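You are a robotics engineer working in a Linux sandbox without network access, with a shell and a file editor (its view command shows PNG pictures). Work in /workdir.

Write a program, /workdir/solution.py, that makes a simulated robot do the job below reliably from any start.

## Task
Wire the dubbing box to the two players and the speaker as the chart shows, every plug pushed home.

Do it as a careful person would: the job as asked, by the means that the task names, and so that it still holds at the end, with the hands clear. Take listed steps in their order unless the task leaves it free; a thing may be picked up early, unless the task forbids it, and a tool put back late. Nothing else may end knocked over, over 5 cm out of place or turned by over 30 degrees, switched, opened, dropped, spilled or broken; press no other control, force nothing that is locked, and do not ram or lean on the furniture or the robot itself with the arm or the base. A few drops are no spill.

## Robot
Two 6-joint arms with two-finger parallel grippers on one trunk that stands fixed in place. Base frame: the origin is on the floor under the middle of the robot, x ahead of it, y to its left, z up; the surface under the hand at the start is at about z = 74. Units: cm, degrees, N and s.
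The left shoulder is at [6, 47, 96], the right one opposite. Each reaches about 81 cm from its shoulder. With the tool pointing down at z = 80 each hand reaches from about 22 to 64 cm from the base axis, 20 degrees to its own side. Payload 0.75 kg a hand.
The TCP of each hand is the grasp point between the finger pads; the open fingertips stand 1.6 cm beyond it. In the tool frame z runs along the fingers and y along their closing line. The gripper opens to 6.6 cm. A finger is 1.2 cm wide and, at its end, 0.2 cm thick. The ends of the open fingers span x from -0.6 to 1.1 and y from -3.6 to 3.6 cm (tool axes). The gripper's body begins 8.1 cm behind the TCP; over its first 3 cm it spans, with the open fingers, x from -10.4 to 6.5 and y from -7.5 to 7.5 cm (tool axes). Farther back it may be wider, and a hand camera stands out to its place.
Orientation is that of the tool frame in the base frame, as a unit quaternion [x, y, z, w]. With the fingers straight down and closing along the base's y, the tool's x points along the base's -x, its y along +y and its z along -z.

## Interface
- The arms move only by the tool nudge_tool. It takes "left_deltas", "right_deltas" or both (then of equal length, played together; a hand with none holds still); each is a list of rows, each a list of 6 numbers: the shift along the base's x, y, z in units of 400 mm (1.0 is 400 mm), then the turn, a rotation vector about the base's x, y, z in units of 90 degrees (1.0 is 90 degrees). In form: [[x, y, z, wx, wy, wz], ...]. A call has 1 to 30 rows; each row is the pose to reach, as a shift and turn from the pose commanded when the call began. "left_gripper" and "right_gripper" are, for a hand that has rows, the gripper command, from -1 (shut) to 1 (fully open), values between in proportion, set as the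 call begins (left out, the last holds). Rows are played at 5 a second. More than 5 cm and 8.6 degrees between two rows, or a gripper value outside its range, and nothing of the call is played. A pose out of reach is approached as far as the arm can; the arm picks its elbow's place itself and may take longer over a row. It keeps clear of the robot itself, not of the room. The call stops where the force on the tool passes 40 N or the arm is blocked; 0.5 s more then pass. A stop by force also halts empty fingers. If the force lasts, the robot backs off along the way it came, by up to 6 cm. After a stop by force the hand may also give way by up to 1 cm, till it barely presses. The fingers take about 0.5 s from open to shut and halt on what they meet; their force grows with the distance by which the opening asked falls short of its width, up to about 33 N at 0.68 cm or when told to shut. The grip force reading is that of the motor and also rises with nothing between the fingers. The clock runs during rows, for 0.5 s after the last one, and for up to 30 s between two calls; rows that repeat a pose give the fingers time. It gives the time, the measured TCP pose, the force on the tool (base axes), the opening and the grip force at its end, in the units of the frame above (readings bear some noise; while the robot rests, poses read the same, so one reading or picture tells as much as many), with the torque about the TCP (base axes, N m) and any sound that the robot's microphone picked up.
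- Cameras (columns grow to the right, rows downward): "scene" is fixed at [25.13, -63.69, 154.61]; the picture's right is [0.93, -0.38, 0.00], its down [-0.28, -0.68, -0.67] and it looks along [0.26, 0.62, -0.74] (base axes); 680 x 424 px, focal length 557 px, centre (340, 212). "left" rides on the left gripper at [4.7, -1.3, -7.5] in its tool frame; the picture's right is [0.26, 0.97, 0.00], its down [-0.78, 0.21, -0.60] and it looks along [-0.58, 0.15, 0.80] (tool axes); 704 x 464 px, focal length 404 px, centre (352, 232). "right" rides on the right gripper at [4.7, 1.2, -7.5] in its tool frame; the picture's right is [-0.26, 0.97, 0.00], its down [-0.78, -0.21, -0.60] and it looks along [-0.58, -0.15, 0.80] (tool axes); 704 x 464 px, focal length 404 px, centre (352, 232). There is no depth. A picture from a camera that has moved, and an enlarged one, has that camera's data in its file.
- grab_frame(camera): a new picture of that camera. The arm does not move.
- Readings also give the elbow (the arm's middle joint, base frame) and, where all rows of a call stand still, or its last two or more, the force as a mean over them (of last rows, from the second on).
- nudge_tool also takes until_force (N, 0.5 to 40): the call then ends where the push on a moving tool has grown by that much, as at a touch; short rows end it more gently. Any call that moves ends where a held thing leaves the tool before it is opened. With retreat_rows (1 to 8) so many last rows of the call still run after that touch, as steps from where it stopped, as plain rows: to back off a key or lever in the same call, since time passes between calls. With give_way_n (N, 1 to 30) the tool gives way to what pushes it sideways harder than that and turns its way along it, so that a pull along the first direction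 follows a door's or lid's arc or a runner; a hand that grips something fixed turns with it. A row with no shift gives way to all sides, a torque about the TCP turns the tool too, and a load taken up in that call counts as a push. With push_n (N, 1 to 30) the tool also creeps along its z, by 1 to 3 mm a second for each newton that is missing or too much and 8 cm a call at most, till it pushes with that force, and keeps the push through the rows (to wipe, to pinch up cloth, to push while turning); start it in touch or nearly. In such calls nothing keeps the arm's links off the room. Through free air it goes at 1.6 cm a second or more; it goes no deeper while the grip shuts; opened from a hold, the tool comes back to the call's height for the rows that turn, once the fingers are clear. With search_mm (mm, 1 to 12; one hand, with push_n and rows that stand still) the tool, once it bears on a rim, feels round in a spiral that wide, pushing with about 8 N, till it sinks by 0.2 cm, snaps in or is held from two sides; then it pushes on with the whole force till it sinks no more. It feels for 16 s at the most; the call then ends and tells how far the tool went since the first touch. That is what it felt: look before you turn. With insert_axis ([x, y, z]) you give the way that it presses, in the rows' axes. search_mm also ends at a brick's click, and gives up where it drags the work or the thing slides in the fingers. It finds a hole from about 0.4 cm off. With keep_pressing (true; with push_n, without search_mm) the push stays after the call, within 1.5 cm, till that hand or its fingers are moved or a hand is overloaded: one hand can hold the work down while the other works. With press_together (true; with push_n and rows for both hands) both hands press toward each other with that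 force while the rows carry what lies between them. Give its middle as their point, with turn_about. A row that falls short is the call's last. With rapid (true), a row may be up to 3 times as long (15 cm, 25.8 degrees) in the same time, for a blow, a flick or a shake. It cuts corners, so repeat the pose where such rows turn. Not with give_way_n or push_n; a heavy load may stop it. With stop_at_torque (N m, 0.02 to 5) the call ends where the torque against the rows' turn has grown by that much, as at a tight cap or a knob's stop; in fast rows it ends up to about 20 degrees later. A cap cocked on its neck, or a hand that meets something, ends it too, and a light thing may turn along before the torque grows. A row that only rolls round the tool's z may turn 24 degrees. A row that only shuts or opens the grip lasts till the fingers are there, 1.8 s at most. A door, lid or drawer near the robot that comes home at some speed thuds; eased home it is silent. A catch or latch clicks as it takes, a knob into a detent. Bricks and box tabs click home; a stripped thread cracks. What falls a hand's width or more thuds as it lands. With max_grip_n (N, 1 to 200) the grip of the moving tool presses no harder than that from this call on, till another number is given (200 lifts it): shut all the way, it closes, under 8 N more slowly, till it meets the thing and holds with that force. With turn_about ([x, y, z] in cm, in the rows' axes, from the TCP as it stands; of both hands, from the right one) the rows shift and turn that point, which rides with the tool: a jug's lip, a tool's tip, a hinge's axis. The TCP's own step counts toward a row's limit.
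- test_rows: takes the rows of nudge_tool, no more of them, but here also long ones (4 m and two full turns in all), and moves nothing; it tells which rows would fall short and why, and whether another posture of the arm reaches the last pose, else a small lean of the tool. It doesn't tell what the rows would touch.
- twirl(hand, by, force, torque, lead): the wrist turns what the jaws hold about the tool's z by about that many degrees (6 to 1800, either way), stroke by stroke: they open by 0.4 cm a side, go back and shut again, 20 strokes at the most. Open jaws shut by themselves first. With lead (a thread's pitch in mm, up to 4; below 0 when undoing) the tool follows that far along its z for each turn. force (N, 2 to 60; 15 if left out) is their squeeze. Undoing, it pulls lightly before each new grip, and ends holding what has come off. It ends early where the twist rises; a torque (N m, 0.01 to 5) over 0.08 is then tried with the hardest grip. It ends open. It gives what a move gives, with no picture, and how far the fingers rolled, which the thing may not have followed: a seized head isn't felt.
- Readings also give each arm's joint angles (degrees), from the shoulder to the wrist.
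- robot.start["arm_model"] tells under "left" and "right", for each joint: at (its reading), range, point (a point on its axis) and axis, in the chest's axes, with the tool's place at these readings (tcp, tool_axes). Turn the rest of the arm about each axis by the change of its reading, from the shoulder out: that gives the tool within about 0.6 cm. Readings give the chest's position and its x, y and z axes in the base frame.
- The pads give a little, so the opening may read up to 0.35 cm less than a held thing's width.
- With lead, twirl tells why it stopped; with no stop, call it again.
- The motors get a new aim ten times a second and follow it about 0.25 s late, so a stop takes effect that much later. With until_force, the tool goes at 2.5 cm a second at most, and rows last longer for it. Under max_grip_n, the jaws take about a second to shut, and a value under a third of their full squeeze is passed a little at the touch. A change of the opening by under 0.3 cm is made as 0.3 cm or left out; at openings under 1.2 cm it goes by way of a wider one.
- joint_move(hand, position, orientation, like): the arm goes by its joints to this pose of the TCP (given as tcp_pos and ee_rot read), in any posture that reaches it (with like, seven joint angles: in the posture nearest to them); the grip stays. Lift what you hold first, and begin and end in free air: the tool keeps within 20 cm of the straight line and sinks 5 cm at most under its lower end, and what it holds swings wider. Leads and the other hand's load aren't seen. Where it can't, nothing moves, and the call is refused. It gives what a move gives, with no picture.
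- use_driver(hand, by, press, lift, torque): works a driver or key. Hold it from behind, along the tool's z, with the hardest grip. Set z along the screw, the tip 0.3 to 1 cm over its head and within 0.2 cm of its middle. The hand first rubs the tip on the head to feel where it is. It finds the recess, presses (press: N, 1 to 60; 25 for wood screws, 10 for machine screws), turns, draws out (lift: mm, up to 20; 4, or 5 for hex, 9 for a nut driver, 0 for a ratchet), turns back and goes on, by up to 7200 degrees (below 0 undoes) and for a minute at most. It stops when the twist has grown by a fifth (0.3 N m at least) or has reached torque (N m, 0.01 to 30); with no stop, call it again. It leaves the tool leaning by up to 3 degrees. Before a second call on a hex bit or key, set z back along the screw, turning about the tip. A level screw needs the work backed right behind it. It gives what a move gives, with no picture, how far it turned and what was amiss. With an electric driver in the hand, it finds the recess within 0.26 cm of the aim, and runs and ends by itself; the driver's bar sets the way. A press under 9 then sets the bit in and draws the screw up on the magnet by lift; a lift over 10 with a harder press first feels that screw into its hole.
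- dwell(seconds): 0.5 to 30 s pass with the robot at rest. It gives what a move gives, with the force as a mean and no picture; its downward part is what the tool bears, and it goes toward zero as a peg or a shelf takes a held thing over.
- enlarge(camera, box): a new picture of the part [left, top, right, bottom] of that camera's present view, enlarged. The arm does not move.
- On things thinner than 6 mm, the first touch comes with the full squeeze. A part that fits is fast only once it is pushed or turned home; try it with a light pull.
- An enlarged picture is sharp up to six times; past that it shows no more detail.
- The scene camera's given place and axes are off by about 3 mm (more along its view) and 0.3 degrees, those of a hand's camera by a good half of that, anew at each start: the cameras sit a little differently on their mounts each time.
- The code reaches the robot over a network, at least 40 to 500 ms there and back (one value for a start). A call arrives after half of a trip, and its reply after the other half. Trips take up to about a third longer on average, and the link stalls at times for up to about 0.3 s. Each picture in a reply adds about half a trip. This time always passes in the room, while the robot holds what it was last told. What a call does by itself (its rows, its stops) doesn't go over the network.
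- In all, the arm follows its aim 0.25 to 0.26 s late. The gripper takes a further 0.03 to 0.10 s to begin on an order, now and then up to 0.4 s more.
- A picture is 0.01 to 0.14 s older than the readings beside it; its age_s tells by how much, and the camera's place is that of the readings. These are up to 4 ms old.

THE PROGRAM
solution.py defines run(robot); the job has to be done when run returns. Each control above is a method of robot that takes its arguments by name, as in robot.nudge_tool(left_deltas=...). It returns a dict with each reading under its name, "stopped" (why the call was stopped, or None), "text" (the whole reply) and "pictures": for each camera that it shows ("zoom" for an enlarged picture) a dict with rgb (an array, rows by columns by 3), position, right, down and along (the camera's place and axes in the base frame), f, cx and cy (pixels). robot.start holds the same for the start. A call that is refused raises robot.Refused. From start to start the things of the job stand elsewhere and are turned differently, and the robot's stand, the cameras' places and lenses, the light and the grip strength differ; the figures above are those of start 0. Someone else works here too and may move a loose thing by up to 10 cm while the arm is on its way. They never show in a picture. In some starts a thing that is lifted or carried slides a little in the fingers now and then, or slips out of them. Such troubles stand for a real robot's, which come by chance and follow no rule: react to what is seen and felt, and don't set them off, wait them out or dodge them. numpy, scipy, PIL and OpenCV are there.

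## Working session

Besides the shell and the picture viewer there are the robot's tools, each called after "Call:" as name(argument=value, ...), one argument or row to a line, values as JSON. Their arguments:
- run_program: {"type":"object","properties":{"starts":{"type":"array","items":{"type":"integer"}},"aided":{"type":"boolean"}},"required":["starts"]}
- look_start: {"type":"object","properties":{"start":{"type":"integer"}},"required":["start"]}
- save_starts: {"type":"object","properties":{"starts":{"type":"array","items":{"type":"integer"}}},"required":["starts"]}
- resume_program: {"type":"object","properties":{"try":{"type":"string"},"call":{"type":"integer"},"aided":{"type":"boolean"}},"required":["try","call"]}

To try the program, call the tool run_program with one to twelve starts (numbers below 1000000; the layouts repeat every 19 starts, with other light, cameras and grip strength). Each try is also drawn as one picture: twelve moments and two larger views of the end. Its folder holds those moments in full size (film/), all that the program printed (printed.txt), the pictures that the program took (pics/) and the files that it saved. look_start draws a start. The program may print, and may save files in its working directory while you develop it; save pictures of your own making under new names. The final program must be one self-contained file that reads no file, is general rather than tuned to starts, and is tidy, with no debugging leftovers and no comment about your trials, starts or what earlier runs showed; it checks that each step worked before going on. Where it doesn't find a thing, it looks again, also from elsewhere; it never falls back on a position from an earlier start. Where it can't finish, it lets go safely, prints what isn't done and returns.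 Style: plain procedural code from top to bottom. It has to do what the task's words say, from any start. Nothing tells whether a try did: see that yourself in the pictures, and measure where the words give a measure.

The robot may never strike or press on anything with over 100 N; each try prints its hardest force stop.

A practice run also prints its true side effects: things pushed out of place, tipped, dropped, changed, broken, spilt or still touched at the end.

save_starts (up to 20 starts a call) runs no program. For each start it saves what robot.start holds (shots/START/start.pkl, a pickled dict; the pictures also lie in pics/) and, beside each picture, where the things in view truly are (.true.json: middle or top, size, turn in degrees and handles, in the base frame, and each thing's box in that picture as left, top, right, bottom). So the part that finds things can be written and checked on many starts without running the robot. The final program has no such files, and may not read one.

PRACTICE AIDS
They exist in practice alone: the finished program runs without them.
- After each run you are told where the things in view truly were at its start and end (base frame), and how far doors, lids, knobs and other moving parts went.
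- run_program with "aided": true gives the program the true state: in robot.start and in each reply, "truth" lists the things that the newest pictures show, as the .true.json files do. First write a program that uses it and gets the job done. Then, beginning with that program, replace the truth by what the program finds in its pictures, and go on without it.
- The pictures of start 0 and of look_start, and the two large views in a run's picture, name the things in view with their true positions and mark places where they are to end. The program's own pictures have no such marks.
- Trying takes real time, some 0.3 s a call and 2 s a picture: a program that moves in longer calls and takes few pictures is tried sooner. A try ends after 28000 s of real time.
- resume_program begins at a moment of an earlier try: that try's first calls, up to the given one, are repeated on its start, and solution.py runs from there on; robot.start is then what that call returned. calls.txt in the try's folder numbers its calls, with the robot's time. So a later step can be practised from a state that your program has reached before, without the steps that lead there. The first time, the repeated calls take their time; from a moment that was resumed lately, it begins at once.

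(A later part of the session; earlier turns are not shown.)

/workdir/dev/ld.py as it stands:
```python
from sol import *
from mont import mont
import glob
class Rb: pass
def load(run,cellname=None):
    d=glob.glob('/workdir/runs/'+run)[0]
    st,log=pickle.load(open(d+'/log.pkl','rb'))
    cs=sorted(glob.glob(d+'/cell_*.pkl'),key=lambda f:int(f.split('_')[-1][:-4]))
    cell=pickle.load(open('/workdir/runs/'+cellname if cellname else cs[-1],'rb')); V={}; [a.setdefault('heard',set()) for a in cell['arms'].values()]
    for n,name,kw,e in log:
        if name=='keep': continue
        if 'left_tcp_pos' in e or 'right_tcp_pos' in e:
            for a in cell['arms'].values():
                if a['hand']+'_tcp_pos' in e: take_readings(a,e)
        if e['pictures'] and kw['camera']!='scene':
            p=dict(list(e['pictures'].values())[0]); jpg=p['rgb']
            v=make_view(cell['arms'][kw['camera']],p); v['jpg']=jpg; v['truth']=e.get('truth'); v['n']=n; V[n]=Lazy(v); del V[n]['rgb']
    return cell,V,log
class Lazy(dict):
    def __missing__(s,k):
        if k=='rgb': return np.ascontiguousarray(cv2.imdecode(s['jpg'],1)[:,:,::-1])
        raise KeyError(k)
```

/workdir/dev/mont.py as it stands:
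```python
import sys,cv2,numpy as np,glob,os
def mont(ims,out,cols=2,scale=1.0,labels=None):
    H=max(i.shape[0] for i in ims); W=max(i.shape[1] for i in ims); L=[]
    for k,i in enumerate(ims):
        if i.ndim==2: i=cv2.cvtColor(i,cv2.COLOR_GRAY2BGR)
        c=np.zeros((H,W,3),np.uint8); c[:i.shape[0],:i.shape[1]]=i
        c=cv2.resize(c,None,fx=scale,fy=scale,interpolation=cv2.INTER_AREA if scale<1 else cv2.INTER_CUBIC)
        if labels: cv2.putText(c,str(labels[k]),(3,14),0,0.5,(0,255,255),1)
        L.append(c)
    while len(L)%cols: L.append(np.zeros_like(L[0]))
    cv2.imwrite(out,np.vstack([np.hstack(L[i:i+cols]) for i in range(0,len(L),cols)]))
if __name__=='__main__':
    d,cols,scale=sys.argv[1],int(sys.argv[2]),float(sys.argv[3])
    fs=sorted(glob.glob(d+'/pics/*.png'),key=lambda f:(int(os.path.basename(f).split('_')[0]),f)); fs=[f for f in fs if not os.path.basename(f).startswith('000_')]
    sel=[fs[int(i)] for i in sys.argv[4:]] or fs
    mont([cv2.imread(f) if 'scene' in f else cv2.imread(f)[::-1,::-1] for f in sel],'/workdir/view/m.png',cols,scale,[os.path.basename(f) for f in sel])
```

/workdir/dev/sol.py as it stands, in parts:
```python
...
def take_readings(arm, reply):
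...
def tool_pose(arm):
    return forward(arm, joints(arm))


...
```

```bash
cd /workdir && cat src/p5_b_searching.py
```

```text
# ---------------------------------------------------------------- searching the table

def look_down(cell, spot, heading=0.0):
    """A picture of the table round a spot, by whichever arm has the better view of it."""
    spot = np.array([max(spot[0] - 2, PLATFORM_FRONT + 1.5), spot[1], cell["table"]])
    spot[0] -= np.clip(3 - clearance(cell, spot), 0, 10)
    lean = np.radians(np.interp(spot[0] - PLATFORM_FRONT, [2, 12], [-36, -12]))
    options = [(vantage(cell, arm, spot, 28, heading, lean, FULL_OPENING), arm) for arm in cell["arms"].values()
               if arm["side"] * spot[1] > -16]
    (cost, p, axes), arm = min(options, key=lambda option: option[0][0] + 1.5 * option[1]["parked"])
    return look(arm) if cost < np.inf and travel(cell, arm, p, axes, FULL_OPENING) else None


def near_edge(cell, step):
    """Points along the near edge of the table, as far as it is not under the robot's platform."""
    near, left = table_corner(cell)
    return np.array([(max(near, PLATFORM_FRONT) + 2, y, cell["table"]) for y in np.arange(left - 2, -62, -step)])


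def sweep(cell, hints, heading=0.0):
    """Pictures that together show the whole table in front of the units, beginning with the hinted spots."""
    grid = np.vstack([near_edge(cell, 4) + [x, 0, 0] for x in range(0, 40, 3)])
    hints = np.array([np.r_[hint[:2], cell["table"]] for hint in hints])
    unseen = np.vstack([hints, grid[clearance(cell, grid) > 3]])
    margin = np.array([[1.5, 2.5, 0], [1.5, -2.5, 0], [-1.5, 2.5, 0], [-1.5, -2.5, 0], [0, 0, 0]])
    while len(unseen):
        far = np.linalg.norm(unseen[:, None] - hints, axis=2).min(1)
        spot = unseen[far.argmin()]
        if far.min() > 0:
            spot = unseen[np.linalg.norm(unseen - spot, axis=1) < 14].mean(0)
        view = look_down(cell, spot, heading)
        apart = np.linalg.norm(unseen - spot, axis=1)
        seen = apart < apart.min() + 4
        if view:
            seen |= in_sight(cell, view, unseen[:, None] + margin).all(1) & (unit(unseen - view["at"])[:, 2] < -0.65)
            yield view
        unseen = unseen[~seen]


def loose_plugs(cell, view, colour):
    """The plugs of a colour in a picture, without those that stand in sockets."""
    def stands_in(plug, k):
        apart = np.linalg.norm(np.cross(seated_middle(cell, k) - view["at"], unit(plug["middle"] - view["at"])))
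        return apart < (4.0 if plug["axis"] @ socket_axes(cell, k)[:, 0] > 0.85 else 1.6)

    return [plug for plug in find_lying(cell, view, colour)
            if not any(stands_in(plug, k) for k in cell["wiring"][colour] if k in cell["plugged"])]


def find_plugs(cell, colour, count, mirages, heading=0.0):
    """Look for a lead's loose plugs: where they were last seen and, if none is there, all over the table."""
    hints = cell["last seen"][colour][::-1] or [np.array([middle_line(cell), 0, cell["table"]])]
    plugs = []
    number = 0  #DBG
    for number, view in enumerate(sweep(cell, hints, heading), 1):
        for plug in loose_plugs(cell, view, colour):
            if sum(np.linalg.norm(plug["middle"] - other["middle"]) < 2 for other in mirages) < 1 + (plug["sureness"] > 0.9):
                same = [other for other in plugs if np.linalg.norm((plug["middle"] - other["middle"])[:2]) < 1.2]
                if not same:
                    plugs.append(plug)
                elif plug["sureness"] > same[0]["sureness"]:
                    same[0].update(plug)
        sure = sum(plug["sureness"] > 0.8 for plug in plugs)
        if sure >= count or (sure and number >= len(hints)) or (plugs and colour != "white" and number > len(hints)):
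            break
    plugs = sorted(plugs, key=lambda plug: -plug["sureness"])
    D(" found", colour, number, [(f["middle"].round(1), int(np.degrees(bearing(f["axis"]))), round(float(f["sureness"]), 2)) for f in plugs[:3]], TRUE(colour))  #DBG
    return plugs[:count]


def look_closely(cell, arm, plug, backwards):
    """The plug as seen from just above it, or None if it is not there."""
    heading = bearing(plug["axis"]) + np.pi * backwards
    cost, p, axes = vantage(cell, arm, plug["middle"], 15, heading, 0, 5.0)
    if cost == np.inf or not travel(cell, arm, p, axes, 5.0):
        return None
    found = loose_plugs(cell, look(arm), plug["colour"])
    D("  close", cost, [(f["middle"], int(np.degrees(bearing(f["axis"]))), round(float(f["sureness"]), 2)) for f in found[:3]], TRUE(plug["colour"]))  #DBG
    found = [(np.linalg.norm(other["middle"] - plug["middle"]), other) for other in found
             if other["sureness"] > (0.7 if plug["colour"] == "white" else 0.6)]
    gap, nearest = min(found, key=lambda pair: pair[0] - 10 * pair[1]["sureness"], default=(np.inf, None))
    return nearest if gap < 5 else None


def along_cord(cell, plug):
    """Follow a cord by eye from its plug. Yields each picture, with the cord's points as far as they are known by then."""
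    colour, cord = plug["colour"], plug["middle"] + np.outer([SLEEVE_END + 1, SLEEVE_END], plug["axis"])
    for _ in range(6):
        heading = bearing(cord[-1] - cord[-2])
        view = look_down(cell, cord[-1] + 5 * level(heading))
        more = trace_cord(cell, view, colour, cord[-1], heading) if view else []
        if len(more) < 4 or len(cord) > CORD_LENGTH[colour]:
            return
        cord = np.vstack([cord[:-1], more])[:CORD_LENGTH[colour] + 1]
        yield view, cord[1:]


def hidden_plug(colour, before, last):
    """A stand-in for a plug, at the place where its cord is last seen."""
    axis = unit(last - before)
    D("  cord end", last, axis)  #DBG
    return {"colour": colour, "middle": last - SLEEVE_END * axis, "axis": axis, "hidden": True}


def hidden_ends(cell, colour, mirages):
    """Places from which to haul a lead in: where it leaves the open table, where a plug seemed to be, where it lies far out."""
    edge = near_edge(cell, 0.2) + CORD_RADIUS * UP
    for spot in near_edge(cell, 7)[1::2]:
        view = look_down(cell, spot + [6, 0, 0])
        shares = sample(colour_share(cell, view, colour), project(view, edge)) * in_sight(cell, view, edge) if view else []
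        for crossing in edge[find_peaks(shares, height=0.6, distance=15)[0]]:
            cord = max((trace_cord(cell, view, colour, crossing, heading) for heading in (0, 0.9, -0.9)), key=len)
            if len(cord) > 2:
                yield hidden_plug(colour, cord[2], cord[0])
    for plug in mirages:
        yield dict(plug, hidden=True)
    for k in set(cell["wiring"][colour]) & set(cell["plugged"]):
        seated = {"colour": colour, "middle": seated_middle(cell, k), "axis": socket_axes(cell, k)[:, 0]}
        for _, cord in list(along_cord(cell, seated))[-1:]:
            far = np.argmax([np.linalg.norm(point - cord[0]) - 5 * tries(cell, point) for point in cord[1:]])
            yield hidden_plug(colour, cord[far], cord[far + 1])
```

```bash
cd /workdir/dev && cat > t38.py <<'E'
from ld import *
cell,V,log=load('055_start276','055_start276/'+sorted([f.split('/')[-1] for f in glob.glob('/workdir/runs/055_start276/cell_3*.pkl')])[0])
arm=cell['arms']['left']; print(cell['sockets'][1])
for n,name,kw,e in log:
    if name=='nudge_tool' and (328<=n<=339 or 430<=n<=439):
        take_readings(arm,e); p,ax=tool_pose(arm); d=np.array(kw['left_deltas'])[-1]
        print(n,p,'cmd',(d[:3]*40).round(2),len(kw['left_deltas']),arm['force'],round(arm['opening'],2),kw.get('max_grip_n',''))
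E
python3 t38.py; cd ..; grep -h "limp.*None" runs/0[235]*/dbg.txt | wc -l; grep -A1 "limp.*None" runs/0[235]*/dbg.txt | grep -v "^--" | sed 's/runs.//; s/.dbg.txt//' | cut -c1-125 | tail -50
```

```text
[55.69  4.49 78.1 ]
329 [51.59  3.91 79.71] cmd [0.5  0.37 2.43] 3 [  7.8 -11.7  -5.4] 1.12 
330 [51.85  4.17 79.6 ] cmd [-0.11  0.61 -2.1 ] 3 [ 1.6 -1.6  2.7] 1.12 
331 [51.98  4.36 79.44] cmd [ 0.49 -0.23  0.36] 3 [-9.3 10.4  1.9] 1.12 
332 [52.39  4.31 79.46] cmd [ 0.3  -0.03  0.06] 3 [-9.2 12.1  2.6] 1.12 
333 [52.56  4.26 79.49] cmd [-0.12 -0.35  0.05] 3 [-1.5  2.4  2.3] 1.12 
334 [52.79  4.31 79.55] cmd [ 0.71  0.35 -0.04] 4 [-11.1  11.7   3.4] 1.12 
335 [52.96  4.24 79.44] cmd [0.54 0.22 0.08] 4 [-11.3  10.6   2.3] 1.12 
336 [53.16  4.27 79.44] cmd [0.69 0.43 0.04] 4 [-14.   11.2   3.1] 1.12 
337 [53.17  4.26 79.44] cmd [0. 0. 0.] 2 [-12.27  10.34   3.1 ] 1.12 
338 [52.52  4.82 79.02] cmd [-1.5  -0.29  0.77] 5 [  9.8 -11.9  -5.8] 1.12 
339 [52.09  4.93 78.31] cmd [-1.25 -0.2  -2.59] 3 [-1.3  3.8  2.5] 1.12 
430 [52.67  4.69 79.49] cmd [ 0.26 -0.02  0.06] 3 [-6.8  7.7  1.7] 1.16 
431 [52.71  4.68 79.52] cmd [ 0.58 -0.34  2.1 ] 3 [-1.4  0.6 -6.8] 1.16 
432 [52.77  4.71 79.5 ] cmd [ 0.01  0.43 -1.98] 4 [-10.8   9.6   1.7] 1.16 
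433 [52.95  4.69 79.47] cmd [0.31 0.26 0.07] 4 [-13.1  11.2   3.3] 1.16 
434 [53.31  4.68 79.44] cmd [ 0.67  0.38 -0.21] 4 [-16.7  14.5   6.5] 1.16 
435 [53.45  4.68 79.42] cmd [1.13 0.68 0.24] 4 [-22.8  16.3   6.5] 1.16 
436 [53.45  4.66 79.44] cmd [-1.98 -1.68  0.45] 2 [ 1.7 -6.1 -1.1] 1.16 
437 [53.23  4.94 79.56] cmd [-1.37 -0.29  0.79] 5 [ 17.7 -17.9 -11. ] 1.16 
438 [51.92  4.39 88.72] cmd [-19.2    9.48  -2.2 ] 27 [-3.8  4.1 -0.7] 0.0 6
439 [51.92  4.4  88.73] cmd [0. 0. 0.] 2 [-2.87  3.93 -0.5 ] 0.0 200
84
023_start4:[168 319s]    !! limp [-0.22 -5.47 8.39 1.22 -5.95 0.68] [9.6 9.6 5.6] None
023_start4-[169 320s]   lay at [42.17 -2. 90. 0.] cost 1.14
023_start4:[170 327s]    !! limp [0.85 2.43 -2.85 -2.97 -1.73 1.88] [-6. -6.4 2.5] None
023_start4-[171 328s]   carry [41. -3. 112.] [46. -9. 112.] [42. -2. 79.]
023_start4:[185 357s]    !! limp [0.3 1.61 -1.16 -0.31 0.34 0.17] [-6.8 -8.2 6.2] None
023_start4-[185 357s]   bad grip 2.34
023_start4:[199 386s]    !! limp [-0.59 -6.05 9.7 2. -6.77 0.28] [8.9 8. 3.3] None
023_start4-[200 387s]   lay at [42.17 -2. 90. 0.] cost 1.14
023_start4:[210 413s]    !! limp [-0.8 -1.11 3.79 0.99 -5.04 -0.82] [0.4 0.3 3.3] None
023_start4-[214 421s]  found red 2 [([42.8, -12.4, 75.] -163, 0.98), ([41.3, -2., 74.6] 109, 0.98)] [[42.7, -12.7, 75.1], [41
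023_start4:[215 428s]    !! limp [-0.38 -1.28 4.03 0.69 -5.45 -0.9] [2.2 3.6 2.4] None
023_start4-[219 437s]  found red 2 [([41.3, -1.9, 74.7] 109, 0.98)] [[42.7, -12.7, 75.1], [41.1, -2.2, 74.7]]
023_start4:[247 484s]    !! limp [-1.13 -2.63 4.03 1.72 -2.42 -0.98] [-4.2 4.7 -8.2] None
023_start4-[248 486s]   carry [35. 15. 130.] [36. 11. 130.] [35. 26. 79.]
023_start4:[266 522s]    !! limp [-0.82 -2.31 3.33 2.06 -1.94 -1.17] [-4.7 5.3 -9.1] None
023_start4-[267 523s]   carry [35. 14. 130.] [35. 11. 130.] [35. 26. 79.]
023_start4:[285 560s]    !! limp [-0.65 -2.12 3.14 1.55 -1.36 -0.73] [-4.2 5.7 -8.9] None
023_start4-[286 561s]   carry [32. 17. 130.] [31. 12. 130.] [31. 26. 79.]
023_start4:[287 568s]    !! limp [0.78 1.53 -1.47 -1.15 -1.03 0.66] [-2.5 4.6 1.6] None
023_start4-[288 568s]  LOST
023_start4:[302 594s]    !! limp [-1.04 -1.33 1.68 1.47 -2.5 -0.44] [-4.3 8. -2.6] None
023_start4-[303 595s]   carry [34. 7. 102.] [33. 12. 102.] [35. 27. 79.]
023_start4:[304 602s]    !! limp [1.31 -0.3 1.69 -0.77 -2.89 -0.43] [0.3 -0.8 3.2] None
023_start4-[305 602s]  LOST
024_start191:[142 224s]    !! limp [0.74 1.27 -1.27 0.16 0.37 -0.21] [-9.4 7.1 3.6] None
024_start191-[142 224s]     enter 1 [0.12 -0.08 -0.07] [-9.39 7.12 3.6]
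025_start190:[176 270s]    !! limp [-1.9 -1.49 0.81 -0.75 -0.84 -0.22] [11.1 15.4 -3.4] None
025_start190-[176 270s]     enter 6 [0.84 0.01 -0.01] [10.93 15.52 -3.4]
027_start211:[142 225s]    !! limp [-2.05 1.15 -1.67 -0.88 0.36 0.18] [-9.4 -2.4 2.9] None
027_start211-[142 225s]     enter 6 [0.49 0.04 -0.06] [-9.42 -2.33 2.9]
027_start216:[512 799s]    !! limp [-1.74 1.16 -1.66 -0.62 0.57 0.47] [-17. -10.2 3.3] None
027_start216-[512 799s]     enter 6 [0.66 -0.02 0.03] [-16.89 -10.38 3.3]
027_start227:[130 217s]    !! limp [1.12 1.22 -1.25 0.39 0.56 -0.14] [-10.8 8.8 3.4] None
027_start227-[130 217s]     enter 3 [0.65 0.06 0.05] [-10.77 8.83 3.4]
039_start246:[292 444s]    !! limp [-1.37 -1.44 1.05 -0.93 -1.1 1.04] [9. 13.8 -6.] None
039_start246-[292 444s]     enter 3 [0.26 0.08 -0.15] [9.04 13.77 -6.]
039_start246:[311 466s]    !! limp [-2.31 1.06 -1.27 0.33 0.81 -0.73] [-12.8 -10.4 3.6] None
039_start246-[311 466s]     enter 6 [0.41 0.05 -0.01] [-12.83 -10.36 3.6]
039_start247:[290 468s]    !! limp [-1.24 1.32 -1.54 -0.05 0.76 -0.18] [-11.8 -9.3 4.7] None
039_start247-[290 468s]     enter 3 [0.55 0.02 0.07] [-11.72 -9.4 4.7]
039_start247:[699 1190s]    !! limp [-0.68 1.3 -1.34 -0.18 0.54 0.04] [-10.5 -8.6 3.6] None
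039_start247-[699 1190s]     enter 1 [0.15 0.03 0.06] [-10.42 -8.69 3.6]
055_start276:[336 480s]    !! limp [1.34 1.2 -1.15 0.12 -0.11 0.48] [-14. 11.2 3.1] None
055_start276-[336 480s]     enter 3 [0.34 0.03 0.04] [-13.95 11.27 3.1]
055_start276:[363 510s]    !! limp [1.16 -1.31 1.36 1.41 -1.43 -1.02] [-0.6 -4.2 -4.2] None
055_start276-[363 510s]     enter 3 [0.1 -0.05 0.11] [-0.62 -4.2 -4.2]
055_start278:[317 550s]    !! limp [6.94 0.4 -1.08 2.91 -0.24 -0.15] [7.7 -8.5 -0.9] None
055_start278-[318 551s]   pressed True 0.3
055_start279:[306 516s]    !! limp [-1.48 1.42 -1.57 -0.37 0.39 0.14] [-14.1 -13.3 5.4] None
055_start279-[306 516s]     enter 3 [0.35 -0. 0.03] [-14.01 -13.39 5.4]
```

```bash
cd /workdir && ls && wc -l src/*.py
```

```text
build.py
dev
pics
runs
shots
solution.py
src
src_v1
src_v10
src_v11
src_v2
src_v3
src_v4
src_v5
src_v6
src_v7
src_v8
src_v9
start0
view
    53 src/dbg.py
   297 src/p1_arm.py
   270 src/p2_sockets.py
   173 src/p3_room.py
   338 src/p4_plugs.py
   127 src/p5_a_planning.py
   123 src/p5_b_searching.py
   280 src/p5_c_handling.py
   224 src/p6_plugging.py
   165 src/p7_job.py
  2050 total
```

```bash
cd /workdir && cat src/p6_plugging.py
```

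```text
# ---------------------------------------------------------------- plugging in

PIN_LENGTH = PIN_TIP - BODY_FRONT
BODY_PUSH, SLEEVE_PUSH = 20.0, 36.0     # the hardest push (N) with the fingers on a plug's body, and behind it
HOME_GAP = 0.09     # a plug snaps a little short of home; it is home when no wider gap than this shows at its collar
MOST_PRESSES = 6    # of one plug by its sleeve

# Where the pin is aimed in one attempt after another: outward and up from the hole (cm). A pin that misses slides down.
AIMS = [(0.02, 0.07), (0.03, 0.13), (0.0, 0.04), (0.09, 0.17), (-0.07, 0.1), (0.02, -0.07), (0.02, 0.25)]


def sits_well(held):
    """Whether a plug sits deep enough in the fingers, and stands out of them far enough, to be pushed in."""
    offset = GRIP_POINT - held["middle"]
    along = offset @ held["axis"]
    return -1.6 < along < 0.45 and (offset - along * held["axis"])[2] > -0.6 and 0.15 < lean_of(held) < 0.85


def pin_offset(arm, socket):
    """Where the held plug's tip is from the socket's mouth: into the panel, to the left, up."""
    p, axes = tool_pose(arm)
    return (p + axes @ (arm["held"]["middle"] + PIN_TIP * arm["held"]["axis"]) - socket["place"]) @ socket["axes"]


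def pin_pose(arm, socket, offset):
    into = socket["axes"][:, 0]
    return holding_pose(arm["held"], socket["place"] + socket["axes"] @ offset - PIN_TIP * into, into, socket["roll"])


def line_up(arm, socket, aim):
    """Bring the pin before the hole in short steps, all one way, so that no joint has to turn back at the end.

    The arm's trim makes up for what such approaches have missed by."""
    for _ in range(5):
        for depth in (-1.2, -0.95, -0.7, -0.48, -0.28):
            if not move(arm, pin_pose(arm, socket, [depth, *(aim + arm["trim"])])):
                return False
            D("    hover", pin_offset(arm, socket))  #DBG
        miss = pin_offset(arm, socket)[1:] - aim
        D("    trim", arm["trim"], miss)  #DBG
        if abs(miss[0]) < 0.13 and -0.07 < miss[1] < 0.13:
            break
        arm["trim"] = np.clip(arm["trim"] - 0.4 * np.clip(miss, -0.2, 0.2), -0.15, 0.15)
    return True


def enter(arm, socket, aim):
    """Start the pin into its hole with a light push. False if it bears on the panel."""
    reached = pin_offset(arm, socket)[0]
    for depth, force in ((0.15, 0), (0.45, 1), (0.65, 3), (0.7, 6), (0.7, 6)):
        before, load = reached, lead_for(arm, GRIP_POINT, force * socket["axes"][:, 0])
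        going = move(arm, pin_pose(arm, socket, [min(depth, before + 0.45), *((aim + 0.6 * arm["trim"]) * (force < 3))]), step=0.25, load=load)
        reached, *aside = pin_offset(arm, socket)
        D("    enter", force, pin_offset(arm, socket), arm["force"] @ socket["axes"])  #DBG
        if not going or reached > 0.55 or (force and np.linalg.norm(aside) > 0.3) or (force > 3 and reached < before + 0.15):
            break
    return reached > 0.38


def push(arm, into, force, hardest, farthest):
    """Push the plug in the fingers harder step by step, steering against drift. True when it is heard to snap home."""
    start, gone, steer = tool_pose(arm)[0], 0.0, np.zeros(3)
    axes0 = tool_pose(arm)[1]  #DBG
    for _ in range(24):
        last = "snap" in arm["heard"]
        going = shift_tool(arm, 0.12 * into, load=lead_for(arm, GRIP_POINT, force * into + steer))
        moved = tool_pose(arm)[0] - start
        D("    push", force, moved @ about(2, bearing(into)), arm["force"] @ about(2, bearing(into)), arm["opening"], steer[1:], np.degrees(turn_vector(tool_pose(arm)[1] @ axes0.T)).round())  #DBG
        force += 3 * ("snap" not in arm["heard"] and moved @ into - gone < 0.22)
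        gone = moved @ into
        steer = np.clip(steer - 8 * (moved - gone * into), -0.2 * force, 0.2 * force)
        if last or not going or force > hardest or gone > farthest or arm["opening"] < 0.3:
            break
    ease_off(arm)
    return "snap" in arm["heard"]


def note_slide(cell, k, beyond):
    """A unit slides along under a hard push. Correct its place by how far the plug went beyond home, and aside."""
    shift = [max(beyond[0], 0), beyond[1] * (abs(beyond[1]) > 0.5), 0]
    shift_unit(cell, SOCKET_UNIT[k], socket_axes(cell, k) @ shift)


def plug_in(cell, arm, k):
    """Carry the held plug to a socket, push it in and let go of it. False if it is still in the fingers, or lost."""
    lost_sight, panel = False, None
    arm["heard"].discard("snap")
    for attempt, aim in enumerate(np.array(AIMS) * [arm["side"], 1]):
        cost, roll = plugging(cell, arm, arm["held"], k)
        if cost == np.inf:
            cost, roll = plugging(cell, arm, arm["held"], k, 0.5)
        if cost == np.inf or not sits_well(arm["held"]):
            D("  can't plug", cost, sits_well(arm["held"]))  #DBG
            return False
        socket = {"place": cell["sockets"][k], "axes": socket_axes(cell, k), "roll": roll}
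        into = socket["axes"][:, 0]
        p, axes = pin_pose(arm, socket, about(0, roll) @ [-1.5 - 0.8 * lost_sight, 0.55 * arm["side"] * (-1) ** (attempt // 2 + 1), -0.6])
        if attempt == 0 and not carry(cell, arm, p - 2 * into + 2 * UP, axes):
            return False
        if not (arm["opening"] > 0.9 and move(arm, (p, axes)) and measure_held(arm) and sits_well(arm["held"])):
            return False
        view = look_enlarged(arm, socket["place"], 3.0)
        place, seen = measure_collar(view, socket["place"], bearing(into), SOCKET_SHADE[k], 0.8 + 0.8 * lost_sight)
        D("  collar", SOCKET_NAME[k], (place - cell["sockets"][k]) @ socket["axes"], seen, "roll", np.degrees(roll), "cost", cost, np.degrees(joints(arm)).round())  #DBG
        lost_sight = seen < 0.33
        if lost_sight:
            if shift_tool(arm, 2.5 * UP - 3 * into):
                locate_unit(cell, look(arm), SOCKET_UNIT[k])
            continue
        if np.linalg.norm((place - socket["place"])[:2]) > 0.9 and attempt < 4:
            shift_unit(cell, SOCKET_UNIT[k], place - socket["place"])
            continue
        ray = unit(place - view["at"])
        socket["place"] = place + ray * (0.15 if panel is None else (panel - place @ into) / (ray @ into))
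        if not line_up(arm, socket, aim):
            continue
        if enter(arm, socket, aim):
            cell["plugged"][k] = push(arm, into, 5.0, BODY_PUSH, PIN_LENGTH + 0.6 - pin_offset(arm, socket)[0])
            note_slide(cell, k, pin_offset(arm, socket) - [PIN_LENGTH + 0.3, 0, 0])
            D("  HOME", arm["hand"], arm["held"]["colour"], k, attempt, cell["plugged"][k], pin_offset(arm, socket))  #DBG
            let_go(arm)
            return True
        ease_off(arm)
        offset = pin_offset(arm, socket)
        panel = socket["place"] @ into + np.clip(offset[0] - 0.03, -0.2, 0.2)
        move(arm, pin_pose(arm, socket, offset * [0, 1, 1] - [1, 0, 0]), step=0.5)
    return False


def look_at_socket(cell, k):
    """A picture of a socket from above, by the arm that has the better view of it."""
    heading = cell["units"][SOCKET_UNIT[k], 2]
    options = [(vantage(cell, arm, seated_middle(cell, k), 16, heading, np.radians(15), 5.5), arm)
               for arm in cell["arms"].values()]
    (cost, p, axes), arm = min(options, key=lambda option: option[0][0] + 1.5 * option[1]["parked"])
    return look(arm) if cost < np.inf and travel(cell, arm, p, axes, 5.5) else None


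def inspect(cell, k, colour):
    """Look at a socket and note if it is empty, or if its plug is not home. Returns the plug, if it shows."""
    view = look_at_socket(cell, k)
    if view is None:
        return None
    empty = locate_unit(cell, view, SOCKET_UNIT[k])
    plug = find_standing(cell, view, k, colour)
    if plug["match"] < 0.75 and k not in empty and colour != "white":
        plug = max(plug, find_standing(cell, view, k, colour, (1.1, -1.1, 1.8, -1.8)), key=lambda fit: fit["match"])
    D("  inspect", SOCKET_NAME[k], cell["plugged"][k], "empty", np.array(empty), "gap", plug["gap"], "match", plug["match"], "rim", plug["rim"], (plug["middle"] - seated_middle(cell, k)) @ socket_axes(cell, k), plug["axis"] @ socket_axes(cell, k))  #DBG
    if plug["match"] > 0.6:
        if min(plug["match"], plug["rim"]) > 0.85 and plug["gap"] > HOME_GAP:
            cell["plugged"][k] = False
        moved = plug["middle"] + (BODY_FRONT + plug["gap"]) * plug["axis"] - cell["sockets"][k]
        if min(plug["match"], plug["rim"]) > 0.8 and np.linalg.norm(moved[:2]) > 0.7:
            shift_unit(cell, SOCKET_UNIT[k], moved)
        return plug
    if k in empty:
        del cell["plugged"][k]
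    return None


def take_standing(cell, k, plug, along):
    """Shut the fingers on a plug that stands in a socket, so far along it. Returns the arm and the plug as last seen."""
    around, options = dict(cell, plugged=[other for other in cell["plugged"] if other != k]), []
    for arm, lean in product(cell["arms"].values(), PLUGGING_LEANS):
        held = ideal_hold(lean, False, along)
        held["middle"] -= [0, 0, 0.45]
        cost, roll = plugging(around, arm, held, k)
        lever = abs((cell["sockets"][k] - arm["shoulder"]) @ socket_axes(cell, k)[:, 1])    # the longer, the weaker the push
        options.append((cost + 3 * abs(lean - PLUGGING_LEANS[0]) + 0.25 * lever + arm["parked"], arm, held, roll))
    cost, arm, held, roll = min(options, key=lambda option: option[0])
    p, axes = holding_pose(held, plug["middle"], unit(plug["axis"] * [1, 1, 0]), roll)
    if cost == np.inf or not travel(around, arm, p - 2.8 * axes[:, 2], axes, 3.0):
        return None, plug
    plug = find_standing(cell, look(arm), k, plug["colour"])
    D("  above", plug["gap"], plug["match"], plug["rim"], np.degrees(roll), cost)  #DBG
    if min(plug["match"], plug["rim"]) < 0.5:
        return None, plug
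    p, axes = holding_pose(held, plug["middle"], plug["axis"], roll)
    arm["heard"].discard("snap")
    taken = close_on(arm, p, axes) and abs(arm["opening"] - (1.2 if along > BODY_REAR else 0.65)) < 0.35
    D("  sleeve", arm["hand"][0], (tool_pose(arm)[0] - p) @ axes, arm["opening"], plug["gap"])  #DBG
    if not taken:
        let_go(arm)
    return arm if taken else None, plug


def push_by_sleeve(cell, k, plug):
    """Push a standing plug in, with the fingers round its sleeve and against its body. True if they got to push."""
    arm, plug = take_standing(cell, k, plug, -2.6)
    if arm:
        before, into = tool_pose(arm)[0], unit(plug["axis"] * [1, 1, 0])
        cell["plugged"][k] = push(arm, into, 9.0, SLEEVE_PUSH, plug["gap"] + 2.0)
        note_slide(cell, k, (tool_pose(arm)[0] - before - (plug["gap"] + 0.7) * into) @ socket_axes(cell, k))
        D("  pressed", cell["plugged"][k], arm["opening"])  #DBG
        let_go(arm)
    return bool(arm)


def draw_back(cell, k, colour):
    """Draw a unit that has slid under the pushes a little way back by its plug; a slight lift takes weight off its feet."""
    plug = inspect(cell, k, colour)
    arm, plug = take_standing(cell, k, plug, -0.6) if plug else (None, None)
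    if arm:
        before = tool_pose(arm)[0]
        push(arm, unit(0.4 * UP - plug["axis"] * [1, 1, 0]), 5.0, BODY_PUSH, 1.0)
        D("  drawn", tool_pose(arm)[0] - before, arm["heard"], arm["opening"])  #DBG
        if "pop" not in arm["heard"]:
            shift_unit(cell, SOCKET_UNIT[k], 0.8 * (tool_pose(arm)[0] - before))
        let_go(arm)


def press_home(cell, k, colour):
    """See to it that the plug in a socket is home: heard to snap or pushed hard, and seen to lie against its collar."""
    pushed = False
    for _ in range(4):
        plug = inspect(cell, k, colour)
        if plug and pushed and abs(plug["gap"]) < HOME_GAP and min(plug["match"], plug["rim"]) > 0.8:
            cell["plugged"][k] = True
        if plug is None or cell["plugged"][k] or cell["pressed"].count(k) >= MOST_PRESSES:
            return
        pushed = push_by_sleeve(cell, k, plug)
        cell["pressed"] += [k] * pushed
```

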